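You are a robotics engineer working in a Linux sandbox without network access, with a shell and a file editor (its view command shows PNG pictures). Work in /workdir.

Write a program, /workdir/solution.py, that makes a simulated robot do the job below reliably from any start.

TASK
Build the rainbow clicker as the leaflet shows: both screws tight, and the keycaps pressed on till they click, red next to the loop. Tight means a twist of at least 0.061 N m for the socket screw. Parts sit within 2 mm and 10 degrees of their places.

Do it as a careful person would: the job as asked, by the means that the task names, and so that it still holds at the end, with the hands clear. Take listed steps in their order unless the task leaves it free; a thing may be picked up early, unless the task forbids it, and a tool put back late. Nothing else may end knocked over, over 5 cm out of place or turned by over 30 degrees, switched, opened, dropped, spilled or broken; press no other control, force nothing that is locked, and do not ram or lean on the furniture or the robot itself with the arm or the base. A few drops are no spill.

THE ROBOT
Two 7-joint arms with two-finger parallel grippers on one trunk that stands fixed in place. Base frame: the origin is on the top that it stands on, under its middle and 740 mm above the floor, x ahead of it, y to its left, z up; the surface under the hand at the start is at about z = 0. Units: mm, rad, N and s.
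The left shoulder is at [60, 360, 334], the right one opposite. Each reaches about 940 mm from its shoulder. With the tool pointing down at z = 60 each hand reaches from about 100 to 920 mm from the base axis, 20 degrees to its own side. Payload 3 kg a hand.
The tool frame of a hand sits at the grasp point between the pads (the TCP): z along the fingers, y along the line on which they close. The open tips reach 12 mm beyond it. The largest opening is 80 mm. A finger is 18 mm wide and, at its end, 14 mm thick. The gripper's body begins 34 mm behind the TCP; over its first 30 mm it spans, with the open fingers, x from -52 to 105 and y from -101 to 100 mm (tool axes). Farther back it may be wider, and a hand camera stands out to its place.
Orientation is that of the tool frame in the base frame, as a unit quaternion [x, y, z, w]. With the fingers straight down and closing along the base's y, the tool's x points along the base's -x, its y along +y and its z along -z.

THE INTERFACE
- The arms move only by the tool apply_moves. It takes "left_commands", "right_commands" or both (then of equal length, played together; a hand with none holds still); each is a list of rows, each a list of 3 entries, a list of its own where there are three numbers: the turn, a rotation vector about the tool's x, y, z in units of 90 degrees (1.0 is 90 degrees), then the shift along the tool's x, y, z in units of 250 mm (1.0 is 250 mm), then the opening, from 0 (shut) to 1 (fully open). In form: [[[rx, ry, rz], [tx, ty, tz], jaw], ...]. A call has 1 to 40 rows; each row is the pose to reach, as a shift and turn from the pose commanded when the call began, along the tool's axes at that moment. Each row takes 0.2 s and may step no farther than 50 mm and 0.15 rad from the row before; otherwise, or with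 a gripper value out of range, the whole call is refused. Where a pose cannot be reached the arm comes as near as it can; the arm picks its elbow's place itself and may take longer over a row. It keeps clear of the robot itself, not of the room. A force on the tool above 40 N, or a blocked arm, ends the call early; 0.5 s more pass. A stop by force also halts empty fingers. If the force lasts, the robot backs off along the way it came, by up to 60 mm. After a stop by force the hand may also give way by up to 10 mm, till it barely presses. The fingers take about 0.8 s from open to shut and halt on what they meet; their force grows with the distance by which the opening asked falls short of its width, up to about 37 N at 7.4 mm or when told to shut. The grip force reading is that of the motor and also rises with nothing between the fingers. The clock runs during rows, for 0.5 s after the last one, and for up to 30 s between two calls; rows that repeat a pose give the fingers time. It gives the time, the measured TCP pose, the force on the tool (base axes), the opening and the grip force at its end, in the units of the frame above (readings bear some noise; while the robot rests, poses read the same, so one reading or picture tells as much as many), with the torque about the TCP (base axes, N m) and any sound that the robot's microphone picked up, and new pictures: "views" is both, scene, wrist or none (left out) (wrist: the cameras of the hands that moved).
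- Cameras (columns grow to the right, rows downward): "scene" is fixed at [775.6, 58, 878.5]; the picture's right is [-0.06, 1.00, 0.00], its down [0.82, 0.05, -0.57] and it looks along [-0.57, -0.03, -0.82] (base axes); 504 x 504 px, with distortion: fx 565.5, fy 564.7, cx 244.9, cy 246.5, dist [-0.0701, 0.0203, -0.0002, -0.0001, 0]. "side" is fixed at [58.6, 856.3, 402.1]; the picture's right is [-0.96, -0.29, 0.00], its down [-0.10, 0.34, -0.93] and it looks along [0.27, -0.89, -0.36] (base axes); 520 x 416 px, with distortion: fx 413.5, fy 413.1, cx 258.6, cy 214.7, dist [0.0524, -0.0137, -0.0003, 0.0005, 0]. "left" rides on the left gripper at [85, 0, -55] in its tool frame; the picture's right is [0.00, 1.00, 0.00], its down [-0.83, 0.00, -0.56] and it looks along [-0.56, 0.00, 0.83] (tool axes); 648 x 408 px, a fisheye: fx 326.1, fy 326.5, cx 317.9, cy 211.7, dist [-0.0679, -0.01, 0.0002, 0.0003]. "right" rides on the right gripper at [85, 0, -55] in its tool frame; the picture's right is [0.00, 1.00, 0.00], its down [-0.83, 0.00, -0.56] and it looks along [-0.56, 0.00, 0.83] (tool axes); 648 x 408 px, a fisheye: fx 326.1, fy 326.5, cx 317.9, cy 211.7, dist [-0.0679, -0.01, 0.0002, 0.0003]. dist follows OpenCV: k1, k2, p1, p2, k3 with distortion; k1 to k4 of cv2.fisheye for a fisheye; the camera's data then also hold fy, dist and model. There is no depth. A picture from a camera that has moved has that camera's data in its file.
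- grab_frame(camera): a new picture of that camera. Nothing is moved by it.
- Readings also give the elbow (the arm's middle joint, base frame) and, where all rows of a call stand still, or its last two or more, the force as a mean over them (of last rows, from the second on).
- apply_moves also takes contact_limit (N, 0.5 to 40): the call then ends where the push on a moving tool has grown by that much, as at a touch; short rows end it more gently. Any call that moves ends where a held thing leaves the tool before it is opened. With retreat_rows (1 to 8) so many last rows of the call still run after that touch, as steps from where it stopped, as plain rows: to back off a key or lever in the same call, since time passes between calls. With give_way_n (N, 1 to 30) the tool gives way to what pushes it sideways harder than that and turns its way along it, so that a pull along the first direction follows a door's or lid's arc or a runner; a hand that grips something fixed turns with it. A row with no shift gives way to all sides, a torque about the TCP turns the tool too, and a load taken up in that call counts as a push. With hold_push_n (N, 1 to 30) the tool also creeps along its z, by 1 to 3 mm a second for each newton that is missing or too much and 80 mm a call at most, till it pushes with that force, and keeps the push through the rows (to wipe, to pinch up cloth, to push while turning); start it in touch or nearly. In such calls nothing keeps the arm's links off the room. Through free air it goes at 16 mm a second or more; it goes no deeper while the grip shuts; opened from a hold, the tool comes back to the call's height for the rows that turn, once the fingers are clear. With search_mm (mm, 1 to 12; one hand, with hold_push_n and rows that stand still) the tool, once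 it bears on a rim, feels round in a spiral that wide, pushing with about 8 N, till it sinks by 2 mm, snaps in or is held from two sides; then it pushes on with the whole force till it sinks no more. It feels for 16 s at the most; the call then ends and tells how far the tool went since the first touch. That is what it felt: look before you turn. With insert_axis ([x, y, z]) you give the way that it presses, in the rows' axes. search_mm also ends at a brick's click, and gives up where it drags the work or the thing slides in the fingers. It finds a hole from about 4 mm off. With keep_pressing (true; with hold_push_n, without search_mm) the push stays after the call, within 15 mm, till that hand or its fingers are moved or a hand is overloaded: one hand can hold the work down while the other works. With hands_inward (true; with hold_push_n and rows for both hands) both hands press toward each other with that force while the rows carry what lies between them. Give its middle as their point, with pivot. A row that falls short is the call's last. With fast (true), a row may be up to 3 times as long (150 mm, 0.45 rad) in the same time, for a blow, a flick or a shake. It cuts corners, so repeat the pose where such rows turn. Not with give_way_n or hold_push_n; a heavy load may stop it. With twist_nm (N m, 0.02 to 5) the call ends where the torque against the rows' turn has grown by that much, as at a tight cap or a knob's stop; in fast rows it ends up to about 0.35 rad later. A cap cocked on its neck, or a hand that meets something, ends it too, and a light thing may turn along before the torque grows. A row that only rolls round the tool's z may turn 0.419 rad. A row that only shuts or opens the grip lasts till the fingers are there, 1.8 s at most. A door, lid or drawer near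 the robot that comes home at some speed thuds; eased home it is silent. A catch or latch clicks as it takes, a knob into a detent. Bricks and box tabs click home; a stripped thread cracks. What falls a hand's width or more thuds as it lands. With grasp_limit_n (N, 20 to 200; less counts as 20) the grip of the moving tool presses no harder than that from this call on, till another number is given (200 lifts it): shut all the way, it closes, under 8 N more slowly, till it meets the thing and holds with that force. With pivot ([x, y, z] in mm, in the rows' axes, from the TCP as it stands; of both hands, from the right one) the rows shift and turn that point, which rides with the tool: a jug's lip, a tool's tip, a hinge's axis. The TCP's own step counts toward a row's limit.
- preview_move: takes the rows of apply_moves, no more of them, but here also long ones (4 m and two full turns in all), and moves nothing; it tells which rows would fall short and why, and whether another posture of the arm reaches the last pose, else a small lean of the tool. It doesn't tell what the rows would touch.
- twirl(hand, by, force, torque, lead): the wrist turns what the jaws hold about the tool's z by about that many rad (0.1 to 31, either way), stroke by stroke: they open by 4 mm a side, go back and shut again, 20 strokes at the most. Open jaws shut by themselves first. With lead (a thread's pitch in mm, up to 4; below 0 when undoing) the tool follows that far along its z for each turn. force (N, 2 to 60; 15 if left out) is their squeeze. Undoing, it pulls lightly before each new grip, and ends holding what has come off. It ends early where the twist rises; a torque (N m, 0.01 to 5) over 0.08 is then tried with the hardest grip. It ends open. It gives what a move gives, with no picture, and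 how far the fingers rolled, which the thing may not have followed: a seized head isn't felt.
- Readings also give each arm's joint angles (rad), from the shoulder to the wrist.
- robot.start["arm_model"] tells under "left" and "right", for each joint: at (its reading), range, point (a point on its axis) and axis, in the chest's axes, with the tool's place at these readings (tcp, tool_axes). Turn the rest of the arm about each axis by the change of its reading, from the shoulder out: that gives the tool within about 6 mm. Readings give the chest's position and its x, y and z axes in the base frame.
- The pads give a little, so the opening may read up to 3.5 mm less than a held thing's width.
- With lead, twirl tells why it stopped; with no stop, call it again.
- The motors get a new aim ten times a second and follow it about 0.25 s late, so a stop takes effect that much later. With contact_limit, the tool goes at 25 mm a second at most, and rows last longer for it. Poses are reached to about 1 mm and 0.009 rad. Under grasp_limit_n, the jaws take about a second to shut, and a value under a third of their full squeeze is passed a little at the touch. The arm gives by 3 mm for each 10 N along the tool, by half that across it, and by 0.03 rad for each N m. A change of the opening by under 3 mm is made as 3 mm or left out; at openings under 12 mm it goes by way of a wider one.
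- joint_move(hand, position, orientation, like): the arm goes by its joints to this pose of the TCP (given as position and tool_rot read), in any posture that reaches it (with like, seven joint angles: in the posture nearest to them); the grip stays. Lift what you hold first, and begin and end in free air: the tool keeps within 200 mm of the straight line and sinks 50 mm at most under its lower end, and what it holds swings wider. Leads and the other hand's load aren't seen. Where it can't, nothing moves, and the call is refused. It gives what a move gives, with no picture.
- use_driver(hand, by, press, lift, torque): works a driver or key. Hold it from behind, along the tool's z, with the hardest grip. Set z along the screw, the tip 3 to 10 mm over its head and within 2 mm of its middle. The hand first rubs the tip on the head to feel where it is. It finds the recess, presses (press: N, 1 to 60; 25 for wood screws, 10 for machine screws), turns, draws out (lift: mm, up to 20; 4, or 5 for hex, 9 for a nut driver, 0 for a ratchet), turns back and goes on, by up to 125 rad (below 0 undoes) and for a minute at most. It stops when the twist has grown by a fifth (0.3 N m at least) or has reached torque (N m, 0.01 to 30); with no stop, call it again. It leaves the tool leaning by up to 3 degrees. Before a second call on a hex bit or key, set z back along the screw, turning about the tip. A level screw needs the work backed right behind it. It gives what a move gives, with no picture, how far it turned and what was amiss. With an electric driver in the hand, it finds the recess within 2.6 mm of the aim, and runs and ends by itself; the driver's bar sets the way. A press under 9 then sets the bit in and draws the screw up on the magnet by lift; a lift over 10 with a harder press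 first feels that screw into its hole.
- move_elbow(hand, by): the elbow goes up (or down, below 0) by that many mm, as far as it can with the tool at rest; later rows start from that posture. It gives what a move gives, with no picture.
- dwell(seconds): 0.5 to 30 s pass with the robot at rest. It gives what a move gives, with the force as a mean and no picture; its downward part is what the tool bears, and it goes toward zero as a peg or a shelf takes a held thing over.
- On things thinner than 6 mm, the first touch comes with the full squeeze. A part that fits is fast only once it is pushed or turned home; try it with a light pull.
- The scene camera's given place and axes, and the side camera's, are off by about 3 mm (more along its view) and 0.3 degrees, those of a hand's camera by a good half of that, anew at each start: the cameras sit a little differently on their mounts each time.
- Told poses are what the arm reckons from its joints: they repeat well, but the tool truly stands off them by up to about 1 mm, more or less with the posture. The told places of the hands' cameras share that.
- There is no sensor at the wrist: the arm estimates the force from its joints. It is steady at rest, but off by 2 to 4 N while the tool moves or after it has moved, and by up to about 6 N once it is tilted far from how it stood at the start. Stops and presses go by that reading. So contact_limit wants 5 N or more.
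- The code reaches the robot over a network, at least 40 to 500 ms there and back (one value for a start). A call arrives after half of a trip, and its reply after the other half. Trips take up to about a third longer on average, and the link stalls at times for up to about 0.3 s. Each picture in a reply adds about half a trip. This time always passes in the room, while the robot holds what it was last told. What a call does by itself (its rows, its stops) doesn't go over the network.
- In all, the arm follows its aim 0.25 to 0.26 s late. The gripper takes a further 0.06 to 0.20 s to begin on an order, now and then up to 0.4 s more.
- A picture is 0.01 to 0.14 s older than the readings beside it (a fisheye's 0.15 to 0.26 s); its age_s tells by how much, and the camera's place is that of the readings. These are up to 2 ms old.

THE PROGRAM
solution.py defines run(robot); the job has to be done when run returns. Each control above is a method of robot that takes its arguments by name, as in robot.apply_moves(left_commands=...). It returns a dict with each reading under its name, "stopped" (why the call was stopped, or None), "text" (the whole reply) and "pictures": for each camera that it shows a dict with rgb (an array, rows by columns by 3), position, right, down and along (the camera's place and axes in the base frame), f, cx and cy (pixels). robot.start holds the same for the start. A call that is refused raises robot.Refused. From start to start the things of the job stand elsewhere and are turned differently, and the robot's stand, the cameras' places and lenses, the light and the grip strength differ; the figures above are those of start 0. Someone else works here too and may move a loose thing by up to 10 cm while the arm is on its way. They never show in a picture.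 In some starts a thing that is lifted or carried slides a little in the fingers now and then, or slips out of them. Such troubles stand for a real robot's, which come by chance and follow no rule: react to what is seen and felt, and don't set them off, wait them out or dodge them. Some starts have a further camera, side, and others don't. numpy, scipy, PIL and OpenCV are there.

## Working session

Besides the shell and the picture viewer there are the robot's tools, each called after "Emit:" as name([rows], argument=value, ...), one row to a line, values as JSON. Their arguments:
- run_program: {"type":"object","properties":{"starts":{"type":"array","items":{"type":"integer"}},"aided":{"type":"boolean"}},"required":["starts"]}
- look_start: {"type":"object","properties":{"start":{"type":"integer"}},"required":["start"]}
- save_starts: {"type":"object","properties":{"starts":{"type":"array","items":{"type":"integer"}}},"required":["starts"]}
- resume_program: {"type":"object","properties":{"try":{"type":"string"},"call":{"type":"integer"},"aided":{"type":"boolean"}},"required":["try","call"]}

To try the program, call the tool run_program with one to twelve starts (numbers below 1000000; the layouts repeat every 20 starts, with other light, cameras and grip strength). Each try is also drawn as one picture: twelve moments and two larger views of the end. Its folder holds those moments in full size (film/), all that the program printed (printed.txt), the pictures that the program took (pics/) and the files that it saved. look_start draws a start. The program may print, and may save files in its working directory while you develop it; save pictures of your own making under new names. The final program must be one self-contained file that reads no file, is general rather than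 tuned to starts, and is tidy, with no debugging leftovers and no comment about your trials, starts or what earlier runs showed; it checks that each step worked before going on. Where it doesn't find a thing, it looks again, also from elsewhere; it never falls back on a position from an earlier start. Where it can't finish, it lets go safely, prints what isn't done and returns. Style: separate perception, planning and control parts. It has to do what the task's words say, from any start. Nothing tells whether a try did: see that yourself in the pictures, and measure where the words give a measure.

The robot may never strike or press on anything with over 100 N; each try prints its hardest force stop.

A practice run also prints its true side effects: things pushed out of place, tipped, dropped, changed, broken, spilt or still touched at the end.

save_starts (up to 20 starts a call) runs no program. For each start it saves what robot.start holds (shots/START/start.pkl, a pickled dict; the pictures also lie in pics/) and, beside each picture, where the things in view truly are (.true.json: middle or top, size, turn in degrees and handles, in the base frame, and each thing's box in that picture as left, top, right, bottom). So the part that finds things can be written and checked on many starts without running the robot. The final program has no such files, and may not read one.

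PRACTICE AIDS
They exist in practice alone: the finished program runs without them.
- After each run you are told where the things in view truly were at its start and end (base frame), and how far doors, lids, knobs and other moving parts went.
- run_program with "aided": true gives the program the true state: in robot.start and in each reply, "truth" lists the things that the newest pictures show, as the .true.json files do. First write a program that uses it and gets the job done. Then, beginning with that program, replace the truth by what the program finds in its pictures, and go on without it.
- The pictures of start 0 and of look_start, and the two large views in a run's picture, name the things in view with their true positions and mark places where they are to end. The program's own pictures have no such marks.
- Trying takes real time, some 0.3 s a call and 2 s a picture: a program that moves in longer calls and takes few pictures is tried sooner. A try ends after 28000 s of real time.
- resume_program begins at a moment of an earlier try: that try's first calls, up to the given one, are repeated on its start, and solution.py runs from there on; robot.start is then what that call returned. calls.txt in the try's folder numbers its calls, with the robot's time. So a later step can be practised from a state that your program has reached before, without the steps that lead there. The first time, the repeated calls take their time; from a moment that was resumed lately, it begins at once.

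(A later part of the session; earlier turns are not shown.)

```bash
cd /workdir && cat src/5_handling.py
```

```text
# ======================================================================================
# Planning: looks, grasps and where to put things
# ======================================================================================

RELEASE_TILTS = np.array([0, 15, -15, 30, -29, 44]) * DEG
GRASP_TILTS = np.r_[RELEASE_TILTS, np.array([48, 52, 57, 60]) * DEG]
MAT_GYRATION, MOST_DRIFT = 170.0, 42.0


def stroke_angle(sixths):
    """The turn that takes a screw on by so many sixths of a turn, with the play of the key in its socket."""
    return (60 * sixths + 9) * DEG


def spins(kind):
    """The turns about its own axis under which a part stays the same."""
    return [Pose(R=leaning(angle)) for angle in np.linspace(0, 2 * np.pi, kind.faces or 18, endpoint=False)]


def closing_lines(part, wanted=None):
    """Directions along which the fingers can close on a part, each with a cost and the point to close on."""
    kind, pose, axis = part.kind, part.pose, part.pose.R[:, 2]
    if kind.faces or (wanted is None and abs(axis[2]) > 0.9):
        across = [(pose @ spin).R[:, 1] for spin in spins(kind)]
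    else:
        across = np.outer((1, -1), unit(cross(axis, UP if wanted is None else cross(axis, wanted))))
    return [(0, line, pose(kind.waist)) for line in across] + [(30, sign * axis, part.place) for sign in (1, -1)]


def squeezed(kind, held):
    """A part's pose in the hand once the fingers have centred it and turned it square to them."""
    sideways = np.array([0.0, 1.0, 0.0])
    _, line, point = max(closing_lines(Part(kind, held), sideways), key=lambda entry: entry[1] @ sideways)
    return Pose(point * [1, 0, 1], turn(swing(line, sideways))) @ held.shifted(-point)


def landing(kind, tilt):
    """The cost of letting go of a part at a tilt, with the work that then remains, and the tilt it will rest at."""
    rest = kind.rests[np.searchsorted(kind.brinks, tilt / DEG)]
    fall, regrasps = abs(tilt / DEG - rest), sum(ramp(tilt / DEG, brink - 11, brink + 3) for brink in kind.brinks)
    return (1 if kind.faces else 0.4) * (fall + 2 * max(fall - 25, 0) + 120 * regrasps), rest


def release_costs(kind, axis):
    """For each tilt of the hand, the cost of letting go of a part whose axis lies so in it."""
    return np.array([landing(kind, np.arccos(np.clip(axis @ (np.sin(tilt), 0, -np.cos(tilt)), -1, 1)))[0]
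                     for tilt in RELEASE_TILTS])


def stances(part, skews=(0,)):
    """Tool poses that have a part between the pads, each with the cost of taking it so and laying it down."""
    for cost, line, point in closing_lines(part):
        slope, yaw = np.arcsin(np.clip(line[2], -1, 1)), np.arctan2(-line[0], line[1])
        rolls = np.unique(np.round(np.clip(slope, -0.4, 0.4) * np.array([0, 0.5, 1]), 1))
        for skew, roll, tilt in lattice(skews, rolls, GRASP_TILTS):
            askew = np.hypot(skew, slope - roll)
            if askew < 0.85:
                axes = turn(UP * (yaw + skew)) @ turn([roll, 0, 0]) @ tool_axes(0, tilt)
                on_pad = np.array([-11.5 * tilt, 0, FINGERTIP]) - 10 * np.array([-np.sin(tilt), 0, np.cos(tilt)])
                tool = Pose(point - axes @ on_pad, axes)
                gripped = squeezed(part.kind, tool.inverse @ part.pose).R[:, 2]
                yield (cost + 60 * askew + 100 * max(0, askew - 0.5) + 6 * abs(tilt) + 150 * max(0, tilt - 45 * DEG)
                       + release_costs(part.kind, gripped).min()), tool


def overhang(part, tool):
    """How far a part's middle, or its waist if that is nearer, lies off the firm middle of the pads."""
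    offsets = tool.inverse(part.pose([part.kind.middle, part.kind.waist])) - UP * (FINGERTIP - 9)
    return max(0.0, np.abs(offsets[:, [0, 2]]).max(1).min() - 5.5)


class Handling:
    """Works out the options for seeing, taking and putting down parts."""

    def __init__(self, planner):
        self.planner, self.world = planner, planner.world
        self.failures, self.handicaps = [], dict.fromkeys(HANDS, 0)

    def doubt(self, tool):
        """The extra cost of a tool pose that has been tried before and did not finish its step."""
        return 30 * sum(norm(tool.p - tried.p) < 10 and (tool.R * tried.R).sum() > 2.85 for tried in self.failures)

    def looks(self, point, earlier=(), but=(), tilts=(15, 30, 45, 0, 60, -15)):
        """Options for seeing a point from close by, and from another side than the earlier views."""
        obstacles = self.world.obstacles(but)
        floors = [box.moved(Pose(UP * LITTER)) for box in self.world.floors]
        room, body = Boxes(floors + self.world.obstacles()), hand_body(80)
        obstacles = [box for box in obstacles if box.distance(point) > 3]
        found = []
        for yaw, tilt, far, aside in lattice(np.arange(0, 360, 30), tilts, [1, 1.4, 2], [0, -45, 45]):
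            axes = tool_axes(yaw * DEG, tilt * DEG)
            sight = axes @ np.array([-65, aside, 110]) * far
            pose = Pose(point - sight - axes @ CAMERA_PLACE, axes)
            apart = min([norm(swing(unit(sight), unit(point - view.camera.p))) for view in earlier], default=1)
            slant = norm(swing(unit(sight), -UP))
            cost = 40 * (far - 1) + 90 * ramp(apart, 0.85, 0.2) + 50 * ramp(slant, 0.6, 1.2) + 5 * slant
            if pose.p[0] > -40 and base_gap(pose, 80) > 4 and room.gap(body, pose, 12) >= 12:
                found.append((cost + 60 * ramp(pose.p[0], 60, -30) + self.doubt(pose), pose))
        eyes = np.reshape([pose(CAMERA_PLACE) for _, pose in found], (-1, 3))
        return [Option(cost + 100 * blind, hand, [pose], 80.0) for hand in HANDS
                for (cost, pose), blind in zip(found, self.world.hidden(point, eyes, obstacles))]

    def overviews(self, hand, yaw, tilt):
        """Options for seeing the case and the top plate together."""
        loads = [(part.kind, part.held) for part in self.world.parts if part.held]
        room, body = self.planner.room(hand, litter=LITTER * len(loads)), hand_body(80, *sum(loads, ()))
        for aside, far, along in lattice([0, -0.3, 0.3], [180, 220, 270], [0, -60, 60]):
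            axes = tool_axes(yaw + aside, tilt)
            pose = Pose(self.world.kit([along, 45, 16]) - axes @ (CAMERA_PLACE + far * unit([-1.0, 0, 2])), axes)
            if room.gap(body, pose) > 15:
                yield Option(30 * abs(aside) + 0.2 * far + 0.1 * abs(along), hand, [pose], 80.0)

    def touches(self, point, hands, opening):
        """Options for setting the fingertips down on a point of the clicker."""
        for hand, quarter in itertools.product(hands, range(4)):
            tool = Pose(point + UP * FINGERTIP, tool_axes(self.world.case.yaw + quarter * np.pi / 2))
            yield Option(10 * (quarter % 2), hand, [tool.shifted(UP * 25), tool], opening)

    @staticmethod
    def hover(part, grasp, opening):
        """The pose from which a hand comes down to a grasp, aslant where an arm's base is in the way; or None."""
        back, top = unit(UP - grasp.R[:, 1] * grasp.R[2, 1]), part.pose(part.kind.corners)[:, 2].max()
        for slant in (0, 15, 30):
            above = grasp.shifted(back * (top + 26 - grasp.p[2]) - slant * grasp.R[:, 2])
            if all(base_gap(pose, opening) > 2 for pose in [grasp, *between(grasp, above, reach=6)]):
                return above
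        return None

    def approach(self, part, tool, room, rise=0.0):
        """A way down to a grasp, which may be raised by up to `rise`: cost, poses and opening, or None."""
        across = tool.inverse(part.pose(part.kind.corners))[:, 1]
        span, shut = 2 * np.abs(across).max(), np.ptp(across)
        back = unit(UP - tool.R[:, 1] * tool.R[2, 1])
        least = 0.7 if rise else -0.5
        for play, cost in ((12, 0), (6, 12)):
            if span + play > 80:
                continue
            bodies = [hand_body(round(opening)) for opening in np.linspace(span + play, shut, 3)]
            risen = 0.0
            while risen <= rise:
                grasp = tool.shifted(back * risen)
                gap = min(room.gap(body, grasp, 4) for body in bodies)
                if gap >= least:
                    above = self.hover(part, grasp, span + play)
                    if above and all(room.gap(bodies[0], pose, 1) > 0.5 for pose in between(grasp, above, reach=6)):
                        return cost + 1.5 * risen + 2 * (4 - gap) + self.doubt(grasp), [above, grasp], span + play
                    break
                risen += np.clip(least + 0.05 - gap, 0.3, 3)
        return None

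    def final_grasps(self, part, fees):
        """Options for taking a part in a hold in which it is built in. `fees` has the cost of each hand and hold."""
        room = Boxes(self.world.floors + self.world.obstacles([part]))
        for hold in part.kind.holds:
            tools = [part.pose @ spin @ hold.inverse for spin in spins(part.kind)]
            if not part.kind.faces:
                tools = [min(tools, key=lambda tool: tool.R[2, 2])]
            for cost, *way in filter(None, (self.approach(part, tool, room) for tool in tools)):
                yield from (Option(cost + fees[hand, hold] - min(fees.values()), hand, *way)
                            for hand in HANDS if (hand, hold) in fees)

    def interim_grasps(self, part):
        """Options for taking a part in order to lay it down where it is easier to get, the likeliest first.

        Where there is little room, the part lies toward the pads' edges, or one finger rakes it in.
        """
        room, size = Boxes(self.world.floors + self.world.obstacles([part])), part.kind.width
        floor, rim = self.world.floor(part.place), max(8.5, 5.5 + size / 4)
        shifts = lattice(rim * np.array([0, -0.4, 0.4, -0.7, 0.7, -1, 1]), [0, -14, 14, -24, 24], [0])
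        extras = 300 / size * (shifts[:, 0] / rim) ** 2 + 2 * np.abs(shifts[:, 1])
        skews = np.r_[np.arange(-45, 46, 15) * DEG, wrap(self.world.kit.yaw - part.pose.yaw, np.pi / 2)]
        trials = [(cost + extra, tool.shifted(tool.levelled().R @ shift))
                  for cost, tool in stances(part, skews) for shift, extra in zip(shifts, extras)]
        for cost, tool in sorted(trials, key=lambda trial: trial[0] + self.doubt(trial[1])):
            raked = tool(tool.inverse(part.place) * [1, 0, 1])
            likely = overhang(part, tool) < 0.45 * size and self.world.floor(raked) == floor and base_gap(tool) > 0
            way = likely and self.approach(part, tool, room, rise=11)
            if not way or overhang(part, way[1][1]) > 0.45 * size:
                continue
            extra, poses, opening = way
            taken = Part(part.kind, None, held=squeezed(part.kind, poses[1].inverse @ part.pose))
            for hand in HANDS:
                if next(self.planner.postures(hand, poses), None) is not None:
                    fee = min(self.least_cost(self.homings(hand, taken, 0)), 250) if part.kind is DRIVER else 0
                    yield Option(100 + cost + extra + 12 * overhang(part, poses[1]) + fee, hand, poses, opening)

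    def shoves(self, place):
        """Options for pushing the mat by its near edge, so that a place on it comes away from an arm's base.

        A push beside the middle also turns the mat. Neither it nor the holder may drift far.
        """
        kit, room = self.world.kit, Boxes(self.world.floors + self.world.obstacles())
        levers = np.array([kit.inverse(place)[0], 0, HOLDER_PLACE[0]])
        for along, quarter in itertools.product(range(-180, 181, 20), range(4)):
            gain, *drifts = (MAT_GYRATION ** 2 + along * levers) / (MAT_GYRATION ** 2 + along ** 2)
            way = min(24, (MOST_DRIFT - self.world.drift) / max(drifts))
            start = kit([along, MAT[0][1] - (20, 14)[quarter % 2], FINGERTIP + 2 - MAT_THICKNESS])
            tool = Pose(start, tool_axes(kit.yaw + quarter * np.pi / 2))
            poses = [tool.shifted(UP * 35), tool, tool.shifted((7 + way) * kit.R[:, 1])]
            if gain * way > 6 and all(room.gap(hand_body(1), pose, 2) > 1.5 for pose in between(*poses[:2], reach=10)):
                yield from (Option(self.doubt(tool) - 40 * gain, hand, poses, 1.0) for hand in HANDS)

    def least_cost(self, options):
        """The cost, with that of the arm's posture, of the best option that can be reached."""
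        least = np.inf
        for option in sorted(options, key=lambda option: option.cost):
            if option.cost < least - 5:
                strains = map(self.planner.chains[option.hand].strain, self.planner.postures(option.hand, option.poses))
                least = min(least, option.cost + min(strains, default=np.inf))
        return least

    def fees(self, kind, tasks):
        """What a part's task costs, for each hand and hold that can do it. A slanted hold is less firm."""
        fees = {(hand, hold): self.least_cost(tasks(hand, Part(kind, None, held=hold))) + self.handicaps[hand]
                + 250 * abs(hold.tilt - kind.holds[0].tilt) for hand in HANDS for hold in kind.holds}
        return {way: fee for way, fee in fees.items() if fee < np.inf}

    def clearings(self, part, count=10):
        """Level free places to lay a part down, each with a cost."""
        places = lattice(np.arange(150, 480, 15), np.arange(-360, 361, 15), [0])
        places[:, 2] = self.world.floor(places)
        radius = norm(part.kind.corners - part.kind.middle, axis=1).max()
        room = Boxes(self.world.obstacles([part])).distances(places + 8 * UP).min(1) - radius
        level = np.ptp(self.world.floor(places[:, None] + ring(min(radius, 40) + 16, 0)), axis=1) < 0.1
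        costs = norm((places - [350, 0, 0]) * [0.07, 0.02, 0], axis=1) + 0.4 * np.maximum(0, 45 - room)
        costs[~level | (room < 10)] = np.inf
        for _ in range(count):
            best = costs.argmin()
            if costs[best] < np.inf:
                yield costs[best], places[best]
                costs[norm(places - places[best], axis=1) < 60] = np.inf

    def releases(self, hand, part, opening, fees):
        """Options for laying a held part down so that a hand can then take it in its final hold."""
        kind, room = part.kind, self.planner.room(hand)
        body, empty = hand_body(opening + 10, kind, part.held), hand_body(opening + 10)
        costs = release_costs(kind, part.held.R[:, 2]) + 6 * np.abs(RELEASE_TILTS)
        for (cost, place), yaw in itertools.product(self.clearings(part), np.arange(0, 360, 30) * DEG):
            onward = {}
            for index in np.argsort(costs)[:3]:
                axes = tool_axes(yaw, RELEASE_TILTS[index]) @ part.held.R
                pose = kind.standing(kind.posed(place, axes), place[2] + 0.7)
                tool = pose @ part.held.inverse
                drop = max(0.0, 1.0 - room.gap(empty, tool, 1))
                poses = [tool.shifted(UP * (drop + 30)), tool.shifted(UP * drop)]
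                if drop < 10 and min(room.gap(body, step, 1) for step in between(*poses, reach=10)) > 0.3:
                    rest = landing(kind, pose.tilt)[1]
                    if rest not in onward:
                        onward[rest] = self.regrasp_cost(kind, pose, rest, place[2], fees)
                    yield Option(cost + costs[index] + 2 * drop + onward[rest] + self.doubt(poses[1]), hand, poses)

    def regrasp_cost(self, kind, pose, rest, floor, fees):
        """What the next grasp will cost once a part let go in this pose has come to rest at a tilt."""
        heading = np.arctan2(pose.R[1, 2], pose.R[0, 2])
        axes = leaning(heading, rest * DEG)
        if rest % 180 == 0:
            axes = turn(swing(pose.R[:, 2], axes[:, 2])) @ pose.R
        part = Part(kind, kind.standing(kind.posed(pose(kind.middle), axes), floor))
        if rest == kind.rests[0]:
            return min(self.least_cost(self.final_grasps(part, fees)), 200)
        room, tools = Boxes(self.world.floors + self.world.obstacles()), list(stances(part))
        least = min(cost for cost, _ in tools)
        ways = [(cost - least, self.approach(part, tool, room, rise=9)) for cost, tool in tools if cost < least + 35]
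        options = [Option(2 * extra, hand, *way[1:]) for extra, way in ways if way for hand in HANDS]
        return min(self.least_cost(options), 200)

    def placings(self, seat, hover, hand, part):
        """Options for bringing a held part to a seat in the case from that high above it."""
        loose = [other for kind in [part.kind, *STOCK] for other in self.world.loose(kind)]
        room, body = self.planner.room(hand, [part, *loose]), hand_body(round(part.kind.width + 8))
        for spin in spins(part.kind):
            tool = self.world.case @ seat @ spin @ part.held.inverse
            poses = [tool.shifted(UP * hover), tool]
            gap = min(room.gap(body, pose, 3) for pose in between(*poses, reach=8))
            crosswise = abs(tool.R[:, 1] @ self.world.case.R[:, 0]) * (part.kind.faces == 4)
            if gap > -0.6:
                yield Option(25 * crosswise - 3 * gap + self.doubt(tool), hand, poses)

    def homings(self, hand, part, fuss=100):
        """Options for putting the held plate or screwdriver back. It costs `fuss` more if not turned as it was."""
        home, hover = self.world.kit @ Pose(PLATE_REST), 30
        if part.kind is DRIVER:
            home, hover = self.world.holder, HOLDER_HEIGHT + 26
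        for option in self.placings(self.world.case.inverse @ home, hover, hand, part):
            option.cost += fuss * (norm(home.twist_to(option.poses[1] @ part.held)[3:]) > 0.1)
            yield option

    def strokes(self, socket, hand, driver):
        """Options for turning a screw: down into its socket, then round clockwise as far as the wrist allows."""
        room, body = self.planner.room(hand, self.world.loose(DRIVER)), hand_body(round(DRIVER.width))
        tip = self.world.case(socket)
        for yaw, steps in lattice(np.arange(0, 360, 15) * DEG, [4, 3, 2, 1]):
            angles = np.linspace(0, stroke_angle(steps), int(steps) + 1)
            poses = [Pose(tip, leaning(yaw - angle)) @ driver.held.inverse for angle in angles]
            if all(base_gap(pose) > 2 and room.gap(body, pose) > 15 for pose in self.planner.onward(poses)):
                yield Option(130 / steps + self.doubt(poses[0]), hand, [poses[0].shifted(UP * 26)] + poses)
```

```bash
cd /workdir && cat src/6_control.py
```

```text
# ======================================================================================
# Control
# ======================================================================================

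class Setback(Exception):
    """A step did not work out; it may when tried anew."""
    weight = 1  # how much of the patience for a step it uses up


class Lost(Setback):
    """A part is nowhere to be seen."""
    weight = 5


class NoWay(Setback):
    """The arms cannot get to a pose."""
    weight = 2


class Bump(Setback):
    """An arm has met something on its way."""


class BadHold(Setback):
    """A part does not sit in the fingers as it should."""


class Arm:
    """Commands to one arm, and its newest readings."""

    def __init__(self, robot, hand):
        self.robot, self.hand, self.reply = robot, hand, robot.start
        self.opening = min(80.0, self.width)
        self.load = None
        self.clicked = False  # whether a keycap was heard to click since this was last reset
        self.mount, self.gains = np.zeros(6), np.ones(3, np.float32)

    def reading(self, name):
        return np.array(self.reply[f"{self.hand}_{name}"], float)

    @property
    def pose(self):
        return Pose(self.reading("position"), Rotation.from_quat(self.reading("tool_rot")).as_matrix())

    @property
    def joints(self):
        return self.reading("joint angles")

    @property
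    def width(self):
        return float(self.reading("grip_width"))

    @property
    def lowest(self):
        """The height of the fingers' lowest corner."""
        return min(box.points()[:, 2].min() for box in finger_boxes(self.pose, self.width))

    def rows(self, steps):
        """Poses in the frame of the pose last commanded, as rows whose turns run on without a jump."""
        rows, last = [], np.zeros(3)
        for step in steps:
            vector = turn_vector(step.R)
            last = min((vector + k * 2 * np.pi * unit(vector) for k in (0, -1, 1)), key=lambda v: norm(v - last))
            rows.append([(last / (90 * DEG)).tolist(), (step.p / 250).tolist(), self.opening / 80])
        return {f"{self.hand}_commands": rows}

    def play(self, steps, **options):
        self.reply = self.robot.apply_moves(**self.rows(steps), **options)
        self.clicked |= any(sound in str(self.reply.get("heard")) for sound in ("snap", "click"))
        return self.reply["stopped"]

    def run(self, poses, **options):
        """Goes through close poses in free air."""
        origin = self.pose
        while poses:
            steps = [origin.inverse @ pose for pose in poses[:40]]
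            steps = list(itertools.takewhile(lambda step: norm(turn_vector(step.R)) < 3, steps))
            stopped = self.play(steps, **options)
            if stopped:
                raise Bump(f"the {self.hand} arm was stopped: {stopped}")
            origin, poses = poses[len(steps) - 1], poses[len(steps):]
        miss = self.pose.twist_to(origin)
        if norm(miss[:3]) > 8 or norm(miss[3:]) > 0.08:
            raise NoWay(f"the {self.hand} arm fell short")

    def follow(self, legs):
        """Goes along legs, resting at the corners; an empty hand turns twice as fast."""
        poses = []
        for leg in legs:
            brisk = self.load is None and norm(leg[-1].p - leg[0].p) < 25 * len(leg)
            poses += poses[-1:] + (leg[::-2][::-1] if brisk else leg)
        self.run(poses, fast=self.load is None)

    def move(self, target, reach=45.0):
        self.run(between(self.pose, target, reach=reach))

    def settle(self, target, tolerance=0.3):
        """Goes to a pose, slowly at the end, and takes out what friction leaves of the error at the load's tip.

        A tool that comes down on something stays there.
        """
        way, tip, commanded = target.p - self.pose.p, self.load.held.p if self.load else np.zeros(3), target.p[2]
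        near = target.shifted(-way * min(1, 3.9 / (norm(way) + 1e-9)))
        self.run(between(self.pose, near, reach=5) + between(near, target, reach=1.4), contact_limit=22)
        for _ in range(4):
            if self.pose.p[2] > commanded + 2.2 and self.reading("contact_force")[2] > 6:
                return self.ease(commanded)
            miss, skew = target(tip) - self.pose(tip), self.pose.twist_to(target)[3:]
            skew *= np.abs(skew) > 0.012
            if np.abs(miss * [1, 1, 0.6]).max() <= tolerance and not skew.any():
                return
            commanded += 0.7 * miss[2]
            if self.play([Pose(tip).nudged(0.7 * np.r_[miss @ self.pose.R, skew]) @ Pose(-tip)]):
                return

    def nudge(self, shift, pace=8.0, **options):
        """Shifts the commanded pose, whatever the tool bears on."""
        count = int(norm(shift) / pace) + 1
        return self.play([Pose(shift @ self.pose.R * k / count) for k in range(1, count + 1)], **options)

    def press(self, depth):
        """Pushes down lightly by that much and takes back what the tool did not go."""
        goal = self.pose.p[2] - depth
        if not self.nudge(-UP * depth, pace=max(1.5, depth / 12), contact_limit=20):
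            self.ease(goal)

    def ease(self, commanded):
        """Takes the load off a tool that was sent down to a height and did not get there."""
        stuck = self.pose.p[2] - commanded
        if stuck > 0.9:
            self.nudge(UP * (stuck - 0.6), pace=4.0)

    def feel_round(self):
        """Bears down lightly and circles till the load sinks off the rim that it stands on."""
        self.play([BASE] * 2, hold_push_n=8, search_mm=2.5, insert_axis=(-UP @ self.pose.R).tolist())

    def press_till_click(self):
        """Pushes down harder and harder, up to about 35 N."""
        commanded = self.pose.p[2]
        for step in (3, 2, 2, 2, 1.5, 1.5, 1.5, 1.5):
            if self.clicked or norm(self.reading("contact_force")) > 32:
                break
            commanded -= step
            if self.nudge(-UP * step, pace=1.5):
                return
        self.ease(commanded)

    def spin(self, tip, angles, rises=0.0, **options):
        """Turns the tool clockwise about the upright line through a point of its frame, a row to each angle."""
        down = -UP @ self.pose.R
        steps = [Pose(tip - down * rise, turn(down * angle)) @ Pose(-tip) for angle, rise in np.broadcast(angles, rises)]
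        stopped = self.play(steps, fast=True, **options)
        if stopped and "torque" not in stopped:
            raise Bump(f"the {self.hand} arm was stopped: {stopped}")
        return bool(stopped)

    def turned_from(self, pose):
        """How far the tool is turned clockwise from a pose, as seen from above."""
        return (pose.yaw - self.pose.yaw + 0.5) % (2 * np.pi) - 0.5

    def change_posture(self, target, posture):
        try:
            self.reply = self.robot.joint_move(hand=self.hand, position=target.p.tolist(), like=posture.tolist(),
                                               orientation=Rotation.from_matrix(target.R).as_quat().tolist())
        except self.robot.Refused:
            return False
        if self.reply["stopped"]:
            raise Bump(f"the {self.hand} arm was stopped: {self.reply['stopped']}")
        return True

    def raise_elbow(self):
        with suppress(self.robot.Refused):
            self.reply = self.robot.move_elbow(hand=self.hand, by=150)

    def can_pass(self, poses):
        """Asks the robot whether its own joints and links let the tool through these poses."""
        origin = self.pose.inverse
        steps = [origin @ pose for pose in poses[::-(len(poses) // 20 + 1)][::-1]]
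        try:
            reply = self.robot.preview_move(**self.rows(steps))
        except self.robot.Refused:
            return False
        return f"{self.hand} hand would fall short" not in reply

    def grip(self, opening):
        self.opening = opening
        self.play([BASE])

    def look(self):
        self.play([BASE], views="wrist")
        return self.corrected(View(self.reply["pictures"][self.hand], self.hand, self.pose, self.width))

    def corrected(self, view):
        view.correct(self.mount, self.gains)
        return view


class Pilot:
    """Takes the arms to where the planner's options begin, one arm at a time."""

    def __init__(self, arms, planner, active):
        self.arms, self.planner, self.active = arms, planner, active
        self.latest = []  # the poses of the option last set out for
        self.trail = []  # where the active arm has stopped since it was parked

    def effort(self, option):
        arm, goal = self.arms[option.hand], option.poses[0]
        twist = arm.pose.twist_to(goal)
        return (option.cost + 2 * norm(twist[3:]) + 0.005 * norm(twist[:3])
                + 0.11 * max(0, -SIDE[option.hand] * goal.p[1]) + 10 * (self.active == OTHER[option.hand]))

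    def take(self, options, what, limit=np.inf):
        """Goes to the first pose of the best option that can be reached; gives that option and its arm."""
        if self.active and self.planner.chains[self.active].swivel(self.arms[self.active].joints) > 150:
            self.arms[self.active].raise_elbow()
        order = itertools.count()
        queue = sorted((self.effort(option), next(order), option, None, False)
                       for option in options if self.arms[OTHER[option.hand]].load is None)
        while queue and queue[0][0] < limit:
            cost, _, option, posture, anew = heapq.heappop(queue)
            if posture is None:
                for posture, anew in itertools.product(self.planner.postures(option.hand, option.poses), (0, 1)):
                    extra = self.planner.chains[option.hand].strain(posture) + 12 * anew
                    heapq.heappush(queue, (cost + extra, next(order), option, posture, anew))
                continue
            with suppress(NoWay):
                self.latest = option.poses
                if (not anew or self.change_posture(option, posture)) and self.travel(option, posture):
                    self.trail.append(option.poses[0])
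                    return option, self.arms[option.hand]
        raise NoWay(f"found no way to {what}")

    def clear_fingers(self, arm, opening):
        """Raises an empty hand till its fingers are free to move to another opening."""
        room = self.planner.room(arm.hand)
        bodies = [hand_body(round(width)) for width in np.linspace(arm.width, opening, 4)]
        for rise in range(0, 121, 15):
            if all(room.gap(body, arm.pose.shifted(UP * rise), 3) >= 3 for body in bodies):
                return rise and arm.nudge(UP * rise, pace=15)

    def plans(self, finder, option, posture):
        arm = self.arms[option.hand]
        if arm.load:
            body = hand_body(arm.width, arm.load.kind, arm.load.held)
        else:
            body = hand_body(option.opening or arm.opening)
            self.clear_fingers(arm, option.opening or arm.opening)
        for route in finder(option, posture, arm.pose, arm.joints, body):
            if self.active == OTHER[option.hand]:
                self.park()
            yield route

    def set_out(self, arm, option, route):
        self.active = option.hand
        if arm.load is None:
            arm.opening = option.opening or arm.opening
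        arm.follow(route.legs)
        return all(self.assume(arm, posture) for posture in route.postures)

    def travel(self, option, posture):
        arm = self.arms[option.hand]
        for route in itertools.islice(self.plans(self.planner.routes, option, posture), 3):
            if arm.can_pass(sum(route.legs, []) + self.planner.onward(option.poses)):
                return self.set_out(arm, option, route)
        return False

    def change_posture(self, option, posture):
        arm = self.arms[option.hand]
        for route in self.plans(self.planner.changes, option, posture):
            if norm(arm.pose.p - route.legs[-1][-1].p) < 10 or arm.can_pass(sum(route.legs, [])):
                return self.set_out(arm, option, route)
        return False

    def assume(self, arm, posture):
        """Takes an arm to a posture in short moves of its joints, and in still shorter ones if the robot refuses."""
        chain = self.planner.chains[arm.hand]
        for stride in (0.7, 0.35, 0.17):
            change = np.abs(posture - arm.joints)
            count = int(max(*change[:6], change[6] / 2) / stride) + (change.max() > 0.08)
            if all(arm.change_posture(chain.forward(step)[0], step)
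                   for step in np.linspace(arm.joints, posture, count + 1)[1:]):
                return True
        return False

    def park(self):
        """Takes the arm that is out back to its side and usual posture, if need be by the way that it came."""
        if self.active is None:
            return
        arm, target, usual = self.arms[self.active], parking(self.active), self.planner.usual[self.active]
        stops = [Option(200 * index, arm.hand, [pose]) for index, pose in enumerate([target, *self.trail[-5:-1]])]
        while stops:
            try:
                stops = stops[:stops.index(self.take(stops, "park")[0])]
            except NoWay:
                raise Setback(f"the {arm.hand} arm cannot get out of the way") from None
        if np.abs(arm.joints - usual).max() > 0.3:
            arm.change_posture(target, usual)
        self.active, self.trail = None, []
```

```bash
cd /workdir && cat src/3_parts.py
```

```text
# ======================================================================================
# Perception: the loose parts
# ======================================================================================

@dataclass(eq=False)
class Kind:
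    """What all parts of one sort share."""
    name: str
    shape: Shape
    cues: list  # what it is spotted by: a paint, the heights where that may lie, its size and its weight
    convincing: float  # the agreement with pictures from which it counts as found
    middle: np.ndarray
    waist: np.ndarray  # where it is gripped to be laid down elsewhere
    holds: list  # the poses in the hand in which it can be built in or used, the best first
    width: float  # across those holds
    faces: int  # how often it looks the same round its axis; 0 if it is round
    rests: tuple  # the tilts at which it lies on a level top: the one to take it from, then each a regrasp farther
    brinks: tuple  # the tilts beyond which it falls toward the next of those
    leans: tuple = ()  # groups of tilts at which it may lean on something

    @cached_property
    def corners(self):
        return np.vstack([corners for _, corners in self.shape.solids])

    def boxes(self, pose, margin=0.0):
        return [Box(pose, corners.min(0), corners.max(0), margin) for _, corners in self.shape.solids]

    def posed(self, place, axes):
        return Pose(place - axes @ self.middle, axes)

    def standing(self, pose, floor):
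        """The pose moved up or down till the part touches a floor."""
        return pose.shifted(UP * (floor - pose(self.corners)[:, 2].min()))


def hanging(depth, tilts=(0,)):
    """The poses, in a hand at some tilts, of an upright part whose origin is that far below the grasp point."""
    return [Pose(UP * depth, tool_axes(0, tilt * DEG)).inverse for tilt in tilts]


SWITCH_BODY = [("black", square(11.6, 0), square(14, 1.2), square(14, 5))]
SWITCH_TOP = [("black", square(15.8, 5), square(15.8, 5.8)),
              ("grey", square(13.9, 5.8), square(13.9, 10.5), square(12, 11.6))]
SWITCH_STEM = [("stem", square(6.5, 11.6), square(6.5, 15.4)), ("stem", ring(2, 15.4, 8), ring(2, 18.6, 8))]
SWITCH = Kind(
    "switch", Shape(SWITCH_BODY + SWITCH_TOP + SWITCH_STEM, pitch=1.2),
    [("stem", (4, 9, 14), 7, 0.7), ("black", (4, 10), 15, 0.7)],
    convincing=0.3, middle=UP * 9.3, waist=UP * 8, holds=hanging(19.4) + hanging(20.6, (12, -12)),
    width=13.9, faces=4, rests=(0, 100, 123), brinks=(38, 114), leans=((18, 36), (56, 114), (145, 165)))
SCREW = Kind(
    "screw", Shape([("steel", ring(2.3, 0), ring(2.3, 12)), ("steel", ring(4.05, 12), ring(4.05, 16.8))], pitch=1.0),
    [("steel", (4,), 12, 1)], convincing=0.25, middle=UP * 10, waist=UP * 14.4,
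    holds=[Pose([4.0, 0, 10.1]) @ hold for hold in hanging(14.4, [50])], width=8.1, faces=0,
    rests=(80, 180), brinks=(150,), leans=((0, 20, 35, 50), (65, 80, 95), (110, 125, 140)))
SCREW_HEAD = Shape(SCREW.shape.solids[1:], [ring(2.2, 16.8, 6)], pitch=1.0)
CAPS = [Kind(
    f"{colour} keycap",
    Shape([(colour, square(21, 0, 2.8), square(21.8, 1, 2.8), square(21.1, 11.5, 2.8), square(19, 13, 2.3))],
          [square(20.2, 12.4, 2.5)]),
    [(colour, (8,), 22, 1)], convincing=0.45, middle=UP * 6.5, waist=UP * 7,
    holds=hanging(15) + hanging(16, (12, -12)), width=21.8, faces=4,
    rests=(0, 92, 180), brinks=(55, 104), leans=((15, 28), (42, 60), (120, 140, 160))) for colour in CAP_COLOURS]
TOP_PLATE = Kind(
    "top plate", PLATE, [("teal", (6, 15), 38, 1)], convincing=0.3, middle=UP * -3, waist=UP * -3, holds=hanging(6.5),
    width=38, faces=2, rests=(0,), brinks=())
DRIVER = Kind(
    "screwdriver",
    Shape([("plain", ring(1.9, 0), ring(2.2, 43.7)), ("plain", ring(8.2, 104.6), ring(8.2, 105.3)),
           ("handle", hexagon(8.3, 43.7), hexagon(13.6, 53.7), hexagon(13.6, 99.3), hexagon(10.1, 104.6))]),
    [("handle", (12,), 24, 1)], convincing=0.3, middle=UP * 75, waist=UP * 85, holds=hanging(85, (0, -20, -38)),
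    width=24, faces=6, rests=(0, 90), brinks=(-5,), leans=((60, 75), (105, 120)))
# How many small parts of each kind lie about, the easiest to tell first.
STOCK = {**dict.fromkeys(CAPS, 1), SWITCH: len(POCKETS), SCREW: len(SCREW_HOLES)}


@dataclass(eq=False)
class Part:
    """A part on the table, in a hand or built in."""
    kind: Kind
    pose: Pose
    backing: float = 0.0  # how many views show something like it there
    measured: bool = False
    flat: bool = False
    held: Pose = None  # its pose in the hand
    seat: Pose = None  # its pose in the case
    clicked: bool = False
    chances: int = 0  # how often it may still be tried in the hold that it is in

    @property
    def place(self):
        return self.pose(self.kind.middle)

    @property
    def ready(self):
        """Whether it lies so that it can be taken in the hold in which it is built in."""
        return self.kind is TOP_PLATE or (self.flat and abs(self.pose.tilt - self.kind.rests[0] * DEG) < 0.1)


def standing_out(kind, seat, surface):
    """The solids of a part in a seat, as far as they stand above a surface."""
    return [(paint, np.maximum(seat(corners), [-np.inf, -np.inf, surface]))
            for paint, corners in kind.shape.solids if seat(corners)[:, 2].max() > surface + 0.5]


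def clicker_shape(parts, surface):
    """What shows of the case and of those parts that are built in, in the case's frame."""
    solids = [solid for part in parts if part.seat for solid in standing_out(part.kind, part.seat, surface)]
    return plate_shape(surface, solids) if surface else case_shape(solids)


def apart(case, other):
    """How far the screw holes lie apart in two poses of the case."""
    ends = lattice(SCREW_HOLES, [0], [0])
    return norm((case(ends) - other(ends))[:, :2], axis=1).mean()


def fit_case(views, shape, expected, span=12):
    """The pose of the case, or None. It counts as moved only where that fits clearly better."""
    fits = [align(views, shape, sweep(views, shape, expected, reach), LEVEL, (2, 2, 1.5)) for reach in (1.5, span)]
    case = max(fits, key=lambda fit: agreement(views, shape, fit)[0] - 0.05 * (apart(fit, expected) > 3))
    return case if edge_share(views, shape, case) > 0.35 else None


def head_contrast(view, case, pose):
    """How much less of the top plate shows where a screw's head in this pose would hide it than round about."""
    patch = lattice(np.arange(78, 103, 0.5), np.arange(-18, 18.1, 0.5), [PLATE_SEAT])
    patch = patch[norm(patch - [SCREW_HOLES[1], 0, PLATE_SEAT], axis=1) > 3.1]
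    points = case(patch * [np.sign(case.inverse(pose.p)[0]), 1, 1])
    points = points[view.sees(points)]
    depth = depth_inside(SCREW_HEAD.hulls(view, pose)[0][2], view.project(points)) / view.scale(points)
    teal = view.read(view.paint("teal"), points)
    behind, beside = teal[depth > 0.5], teal[(depth < -1) & (depth > -5)]
    return (beside.mean() - behind.mean()) * ramp(len(behind), 10, 50) if min(len(behind), len(beside)) else 0.0


def screw_lean(views, case, seat):
    """The level way from a seat's axis to the head of the screw in it, however far that is in; None if it is empty."""
    across = np.arange(-6, 6.1, 0.5)
    pose, = search(views, SCREW_HEAD, [case @ seat], lattice(across, across, np.arange(-4.5, 1.1)))
    pose = align(views, SCREW_HEAD, pose, (3, 3, 0.5, 1e-4, 1e-4, 1e-4), (2, 1.5))
    if max(head_contrast(view, case, pose) for view in views) < 0.4:
        return None
    return (pose.p - case(seat.p)) * [1, 1, 0]


TABLE = ((-50, 640), (-570, 570))


def spots(views, paint, ground, heights, size, blinds):
    """How surely the views show a patch of a paint, of about that size, over each point of a 2 mm grid."""
    total = weight = 0.0
    for view in views:
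        sure = view.glitter() if paint == "steel" else view.tint(paint)
        shown = np.float32(cv2.erode(view.uncovered(blinds), np.ones((7, 7) if paint == "steel" else (3, 3))))
        pixels = np.float32([view.project(ground + UP * height) for height in heights])
        nearness = np.float32(view.scale(ground) ** 0.5)
        total += nearness * view.sample(np.float32(sure) * shown, pixels)
        weight += nearness * view.sample(shown, pixels)
    sure = np.max([cv2.GaussianBlur(layer, (0, 0), size / 8) for layer in total / (weight + 0.05 * len(views))], 0)
    return sure - cv2.morphologyEx(sure, cv2.MORPH_OPEN, np.ones((size // 2 + 9,) * 2))


def sightings(views, kind, world, around=(0, 0), span=1000, tight=False, before=()):
    """Places on the table, up to a span from a point, that show something like the part, with how surely they do.

    Given the same views from before, only what is new in them counts.
    """
    def evidence(pictures):
        return sum(share * spots(pictures, paint, ground, heights, size, world.blinds(kind, paint, tight))
                   for paint, heights, size, share in kind.cues)

    xs, ys = (np.arange(max(low, at - span), min(high, at + span), 2.0) for at, (low, high) in zip(around, TABLE))
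    ground = lattice(xs, ys, [0]).reshape(len(xs), len(ys), 3)
    ground[..., 2] = world.floor(ground)
    sure = 1.5 * (evidence(views) - cv2.dilate(evidence(before), np.ones((5, 5)))) if before else evidence(views)
    if any(paint not in PAINTS for paint, *_ in kind.cues):
        sure[np.any([box.distance(ground) < 15 for box in world.base_plates], 0)] *= 0.7
    peaks = (sure >= cv2.dilate(sure, np.ones((15, 15)))) & (sure > 0.2)
    return sorted(zip(ground[peaks] + UP * np.mean(kind.cues[0][1]), sure[peaks]), key=lambda entry: -entry[1])


def attitudes(kind, tilts, spun):
    """Axes for a part at some tilts (degrees), toward all headings and, if spun, all round its own axis."""
    period = 360 / kind.faces if kind.faces else 1
    for tilt in tilts:
        if tilt % 180 == 0:
            angles = lattice([0], [tilt], np.arange(0, period, 11.25))
        elif spun and kind.faces:
            angles = lattice(np.arange(0, 360, 30), [tilt], np.arange(0, period, 22.5))
        else:
            angles = lattice(np.arange(0, 360, 15), [tilt], [0])
        yield from (leaning(*triple) for triple in angles * DEG)


def refit(views, kind, pose):
    """The pose of a part that should be about where it is expected, and how well the views bear it out."""
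    if kind is TOP_PLATE:
        pose = align(views, PLATE, sweep(views, PLATE, pose), LEVEL)
        return pose, edge_share(views, PLATE, pose) - 0.2
    if kind is DRIVER and pose.tilt < 0.2:
        upright = Pose(pose(UP * 18), leaning(pose.yaw))
        leans = lattice(*[np.linspace(-0.06, 0.06, 7)] * 2, [-0.3, 0, 0.3])
        pose, = search(views, kind.shape, [upright @ Pose(R=turn(lean)) @ Pose(-UP * 18) for lean in leans], NO_SHIFT)
    pose = align(views, kind.shape, pose, LEVEL)
    return pose, agreement(views, kind.shape, pose)[0]


def along_sight(point, eye, height):
    """A point moved along the line of sight till it is at a height."""
    return point + (point - eye) * (height - point[2]) / (point[2] - eye[2])


def swung(held, tip):
    """The screwdriver's pose in the hand with its tip somewhere else and its axis still between the pads."""
    pivot = held(UP * held.inverse.p[2])
    return Pose(tip, turn(swing(held.R[:, 2], unit(pivot - tip))) @ held.R)


def fit_driver(view, expected):
    """The pose of the held screwdriver. One camera can hardly tell how far off it is, so its height stays as it was."""
    def best_near(starts):
        fits = [align([view], DRIVER.shape, start @ Pose(R=leaning(spin)), (8, 1, 8, 0.01, 0.1, 0.01),
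                      (12, 10, 8, 6, 4, 3, 2, 2), view.tool.levelled().R) for start in starts for spin in (0, 30 * DEG)]
        return max(fits, key=lambda fit: score(fit) - min(0.1, 0.02 * norm(fit.p - expected.p)))

    def score(fit):
        return agreement([view], DRIVER.shape, fit)[0]

    pose = best_near([expected])
    if score(pose) < DRIVER.convincing + 0.1:
        slips = lattice([-7, 0, 7], [0], np.arange(-12, 25, 6), [0], np.arange(-0.9, 0.91, 0.1), [0])
        slid = [view.tool.nudged(slip) @ view.tool.inverse @ expected for slip in slips]
        pose = best_near([expected, *search([view], DRIVER.shape, slid, NO_SHIFT, keep=3)])
    if score(pose) < DRIVER.convincing:
        return None
    if norm(pose.p - expected.p) < 5 and norm(expected.twist_to(pose)[3:]) < 3.5 * DEG:
        return expected
    if abs(pose.p[2] - expected.p[2]) > 8 or norm(pose.p - expected.p) > 20:
        return pose
    tip = along_sight(pose.p, view.camera.p, expected.p[2])
    return view.tool @ swung(view.tool.inverse @ expected, view.tool.inverse(tip))


def fit_tip(view, pose):
    """The screwdriver's tip, found where its key stands out against the top plate: across it, then along it."""
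    red, green, _ = cv2.split(view.smooth)
    along, across, _ = view.tool.levelled().R.T
    steps = np.arange(-14, 14.01, 0.1)
    scans = view.read(view.smooth, pose(lattice([0], [0], np.arange(0, 18.0)))[:, None] + np.outer(steps, across))
    edges = np.sqrt(norm(np.gradient(scans, axis=1), axis=2)).mean(0)
    pairs = np.max([np.roll(edges, half) * np.roll(edges, -half) for half in range(18, 24)], 0)
    pose = pose.shifted(across * steps[(pairs * ramp(np.abs(steps), 6, 1.5)).argmax()])
    teal = np.log(np.maximum(green - 0.7 * red, 0) + 20)
    scan = view.read(teal, pose.p + np.outer([-0.6, 0, 0.6], across)[:, None] + np.outer(steps, along)).mean(0)
    rises = scan[10:] - np.maximum.accumulate(scan)[:-10] - 0.007 * np.abs(steps[5:-5] - 1.5)
    return pose.p + along * (steps[rises.argmax() + 5] - 1.5)


def fit_hold(view, kind, held):
    """The pose of a part that was taken in a known hold, or None if it has left that hold."""
    expected = view.tool @ held
    draw = partial(align, [view], kind.shape, axes=view.tool.levelled().R)
    if kind is DRIVER:
        return fit_driver(view, expected)
    if kind is TOP_PLATE:
        pose = draw(sweep([view], PLATE, expected), (3, 1, 1, 0.02, 0.1, 0.02), (6, 4, 3, 2, 2, 1.5))
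    else:
        pose = draw(expected, (1, 0.2, 1, 1e-3, 1e-3, 1e-3) if kind is SCREW else (3, 1, 0.01, 1e-4, 1e-4, 1e-4))
        if norm(pose.p - expected.p) > 2:
            return None
    glossy = kind in CAPS  # seen from so low, its top mirrors the room
    return pose if agreement([view], kind.shape, pose)[0] > (-0.05 if glossy else kind.convincing / 2) else None


def fit_plate(views, table):
    """The pose of the top plate wherever it has come to lie, and how well the views bear it out."""
    poses = filter(None, [spot_plate(views, table + height) for height in (6, 14, 18, 23, 30)])
    poses = [align(views, PLATE, sweep(views, PLATE, pose), FREE, (8, 6, 4, 3, 2, 2)) for pose in poses]
    return max([refit(views, TOP_PLATE, pose) for pose in poses], key=lambda fit: fit[1], default=(None, 0))


def right_way_up(views, kind, pose):
    """A keycap's pose or, where the dark socket of its underside shows on the other face, that turned over."""
    doubt = 0.0
    for view, (height, outward) in itertools.product(views, ((0, -1), (2 * kind.middle[2], 1))):
        facing = outward * unit(pose.inverse(view.camera.p) - UP * height)[2]
        if facing > 0.25 and view.sees(pose(UP * height)) and agreement([view], kind.shape, pose)[0] > 0.2:
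            middle, face = (view.read(view.smooth, pose(ring(radius, height))).max(1) for radius in (1, 5.5))
            doubt += facing * outward * (1 if middle.min() < 0.8 * np.median(face) else -1)
    return kind.posed(pose(kind.middle), pose.R @ turn([np.pi, 0, 0])) if doubt > 0 else pose


def fit_part(views, kind, place, world):
    """The pose of a part near a place, how well the views bear it out, and whether it lies flat."""
    if kind is TOP_PLATE:
        return *fit_plate(views, world.table), True
    shape, across = kind.shape, np.arange(-7.5, 7.6, kind.shape.pitch)
    fits = []
    for tilt, floor in lattice(kind.rests, np.unique(world.floor(place + ring(10, 0)))):
        poses = [kind.standing(kind.posed(place, axes), floor) for axes in attitudes(kind, [tilt], False)]
        for pose in search(views, shape, poses, lattice(across, across, [0]), keep=3):
            pose = align(views, shape, pose, LEVEL)
            flat = world.bears(kind, pose, floor)
            doubt = 0.1 * (not flat) + 0.04 * (tilt != kind.rests[0])
            fits.append((pose, agreement(views, shape, pose)[0] - doubt, flat))
    if world.uneven(place) or max(fit[1] for fit in fits) < kind.convincing + 0.15:
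        for tilts in kind.leans:
            poses = [kind.posed(place, axes) for axes in attitudes(kind, tilts, True)]
            poses = search(views, shape, poses, lattice(across, across, across[::2]), keep=8)
            for pose in search(views, shape, poses, lattice(*[np.arange(-1, 1.1, 0.5)] * 3), keep=2):
                pose = align(views, shape, pose)
                doubt = 0.06 if world.props(kind, pose) else 0.2
                fits.append((pose, agreement(views, shape, pose)[0] - doubt, False))
    pose, score, flat = max(fits, key=lambda fit: fit[1])
    return right_way_up(views, kind, pose) if kind in CAPS else pose, score, flat
```

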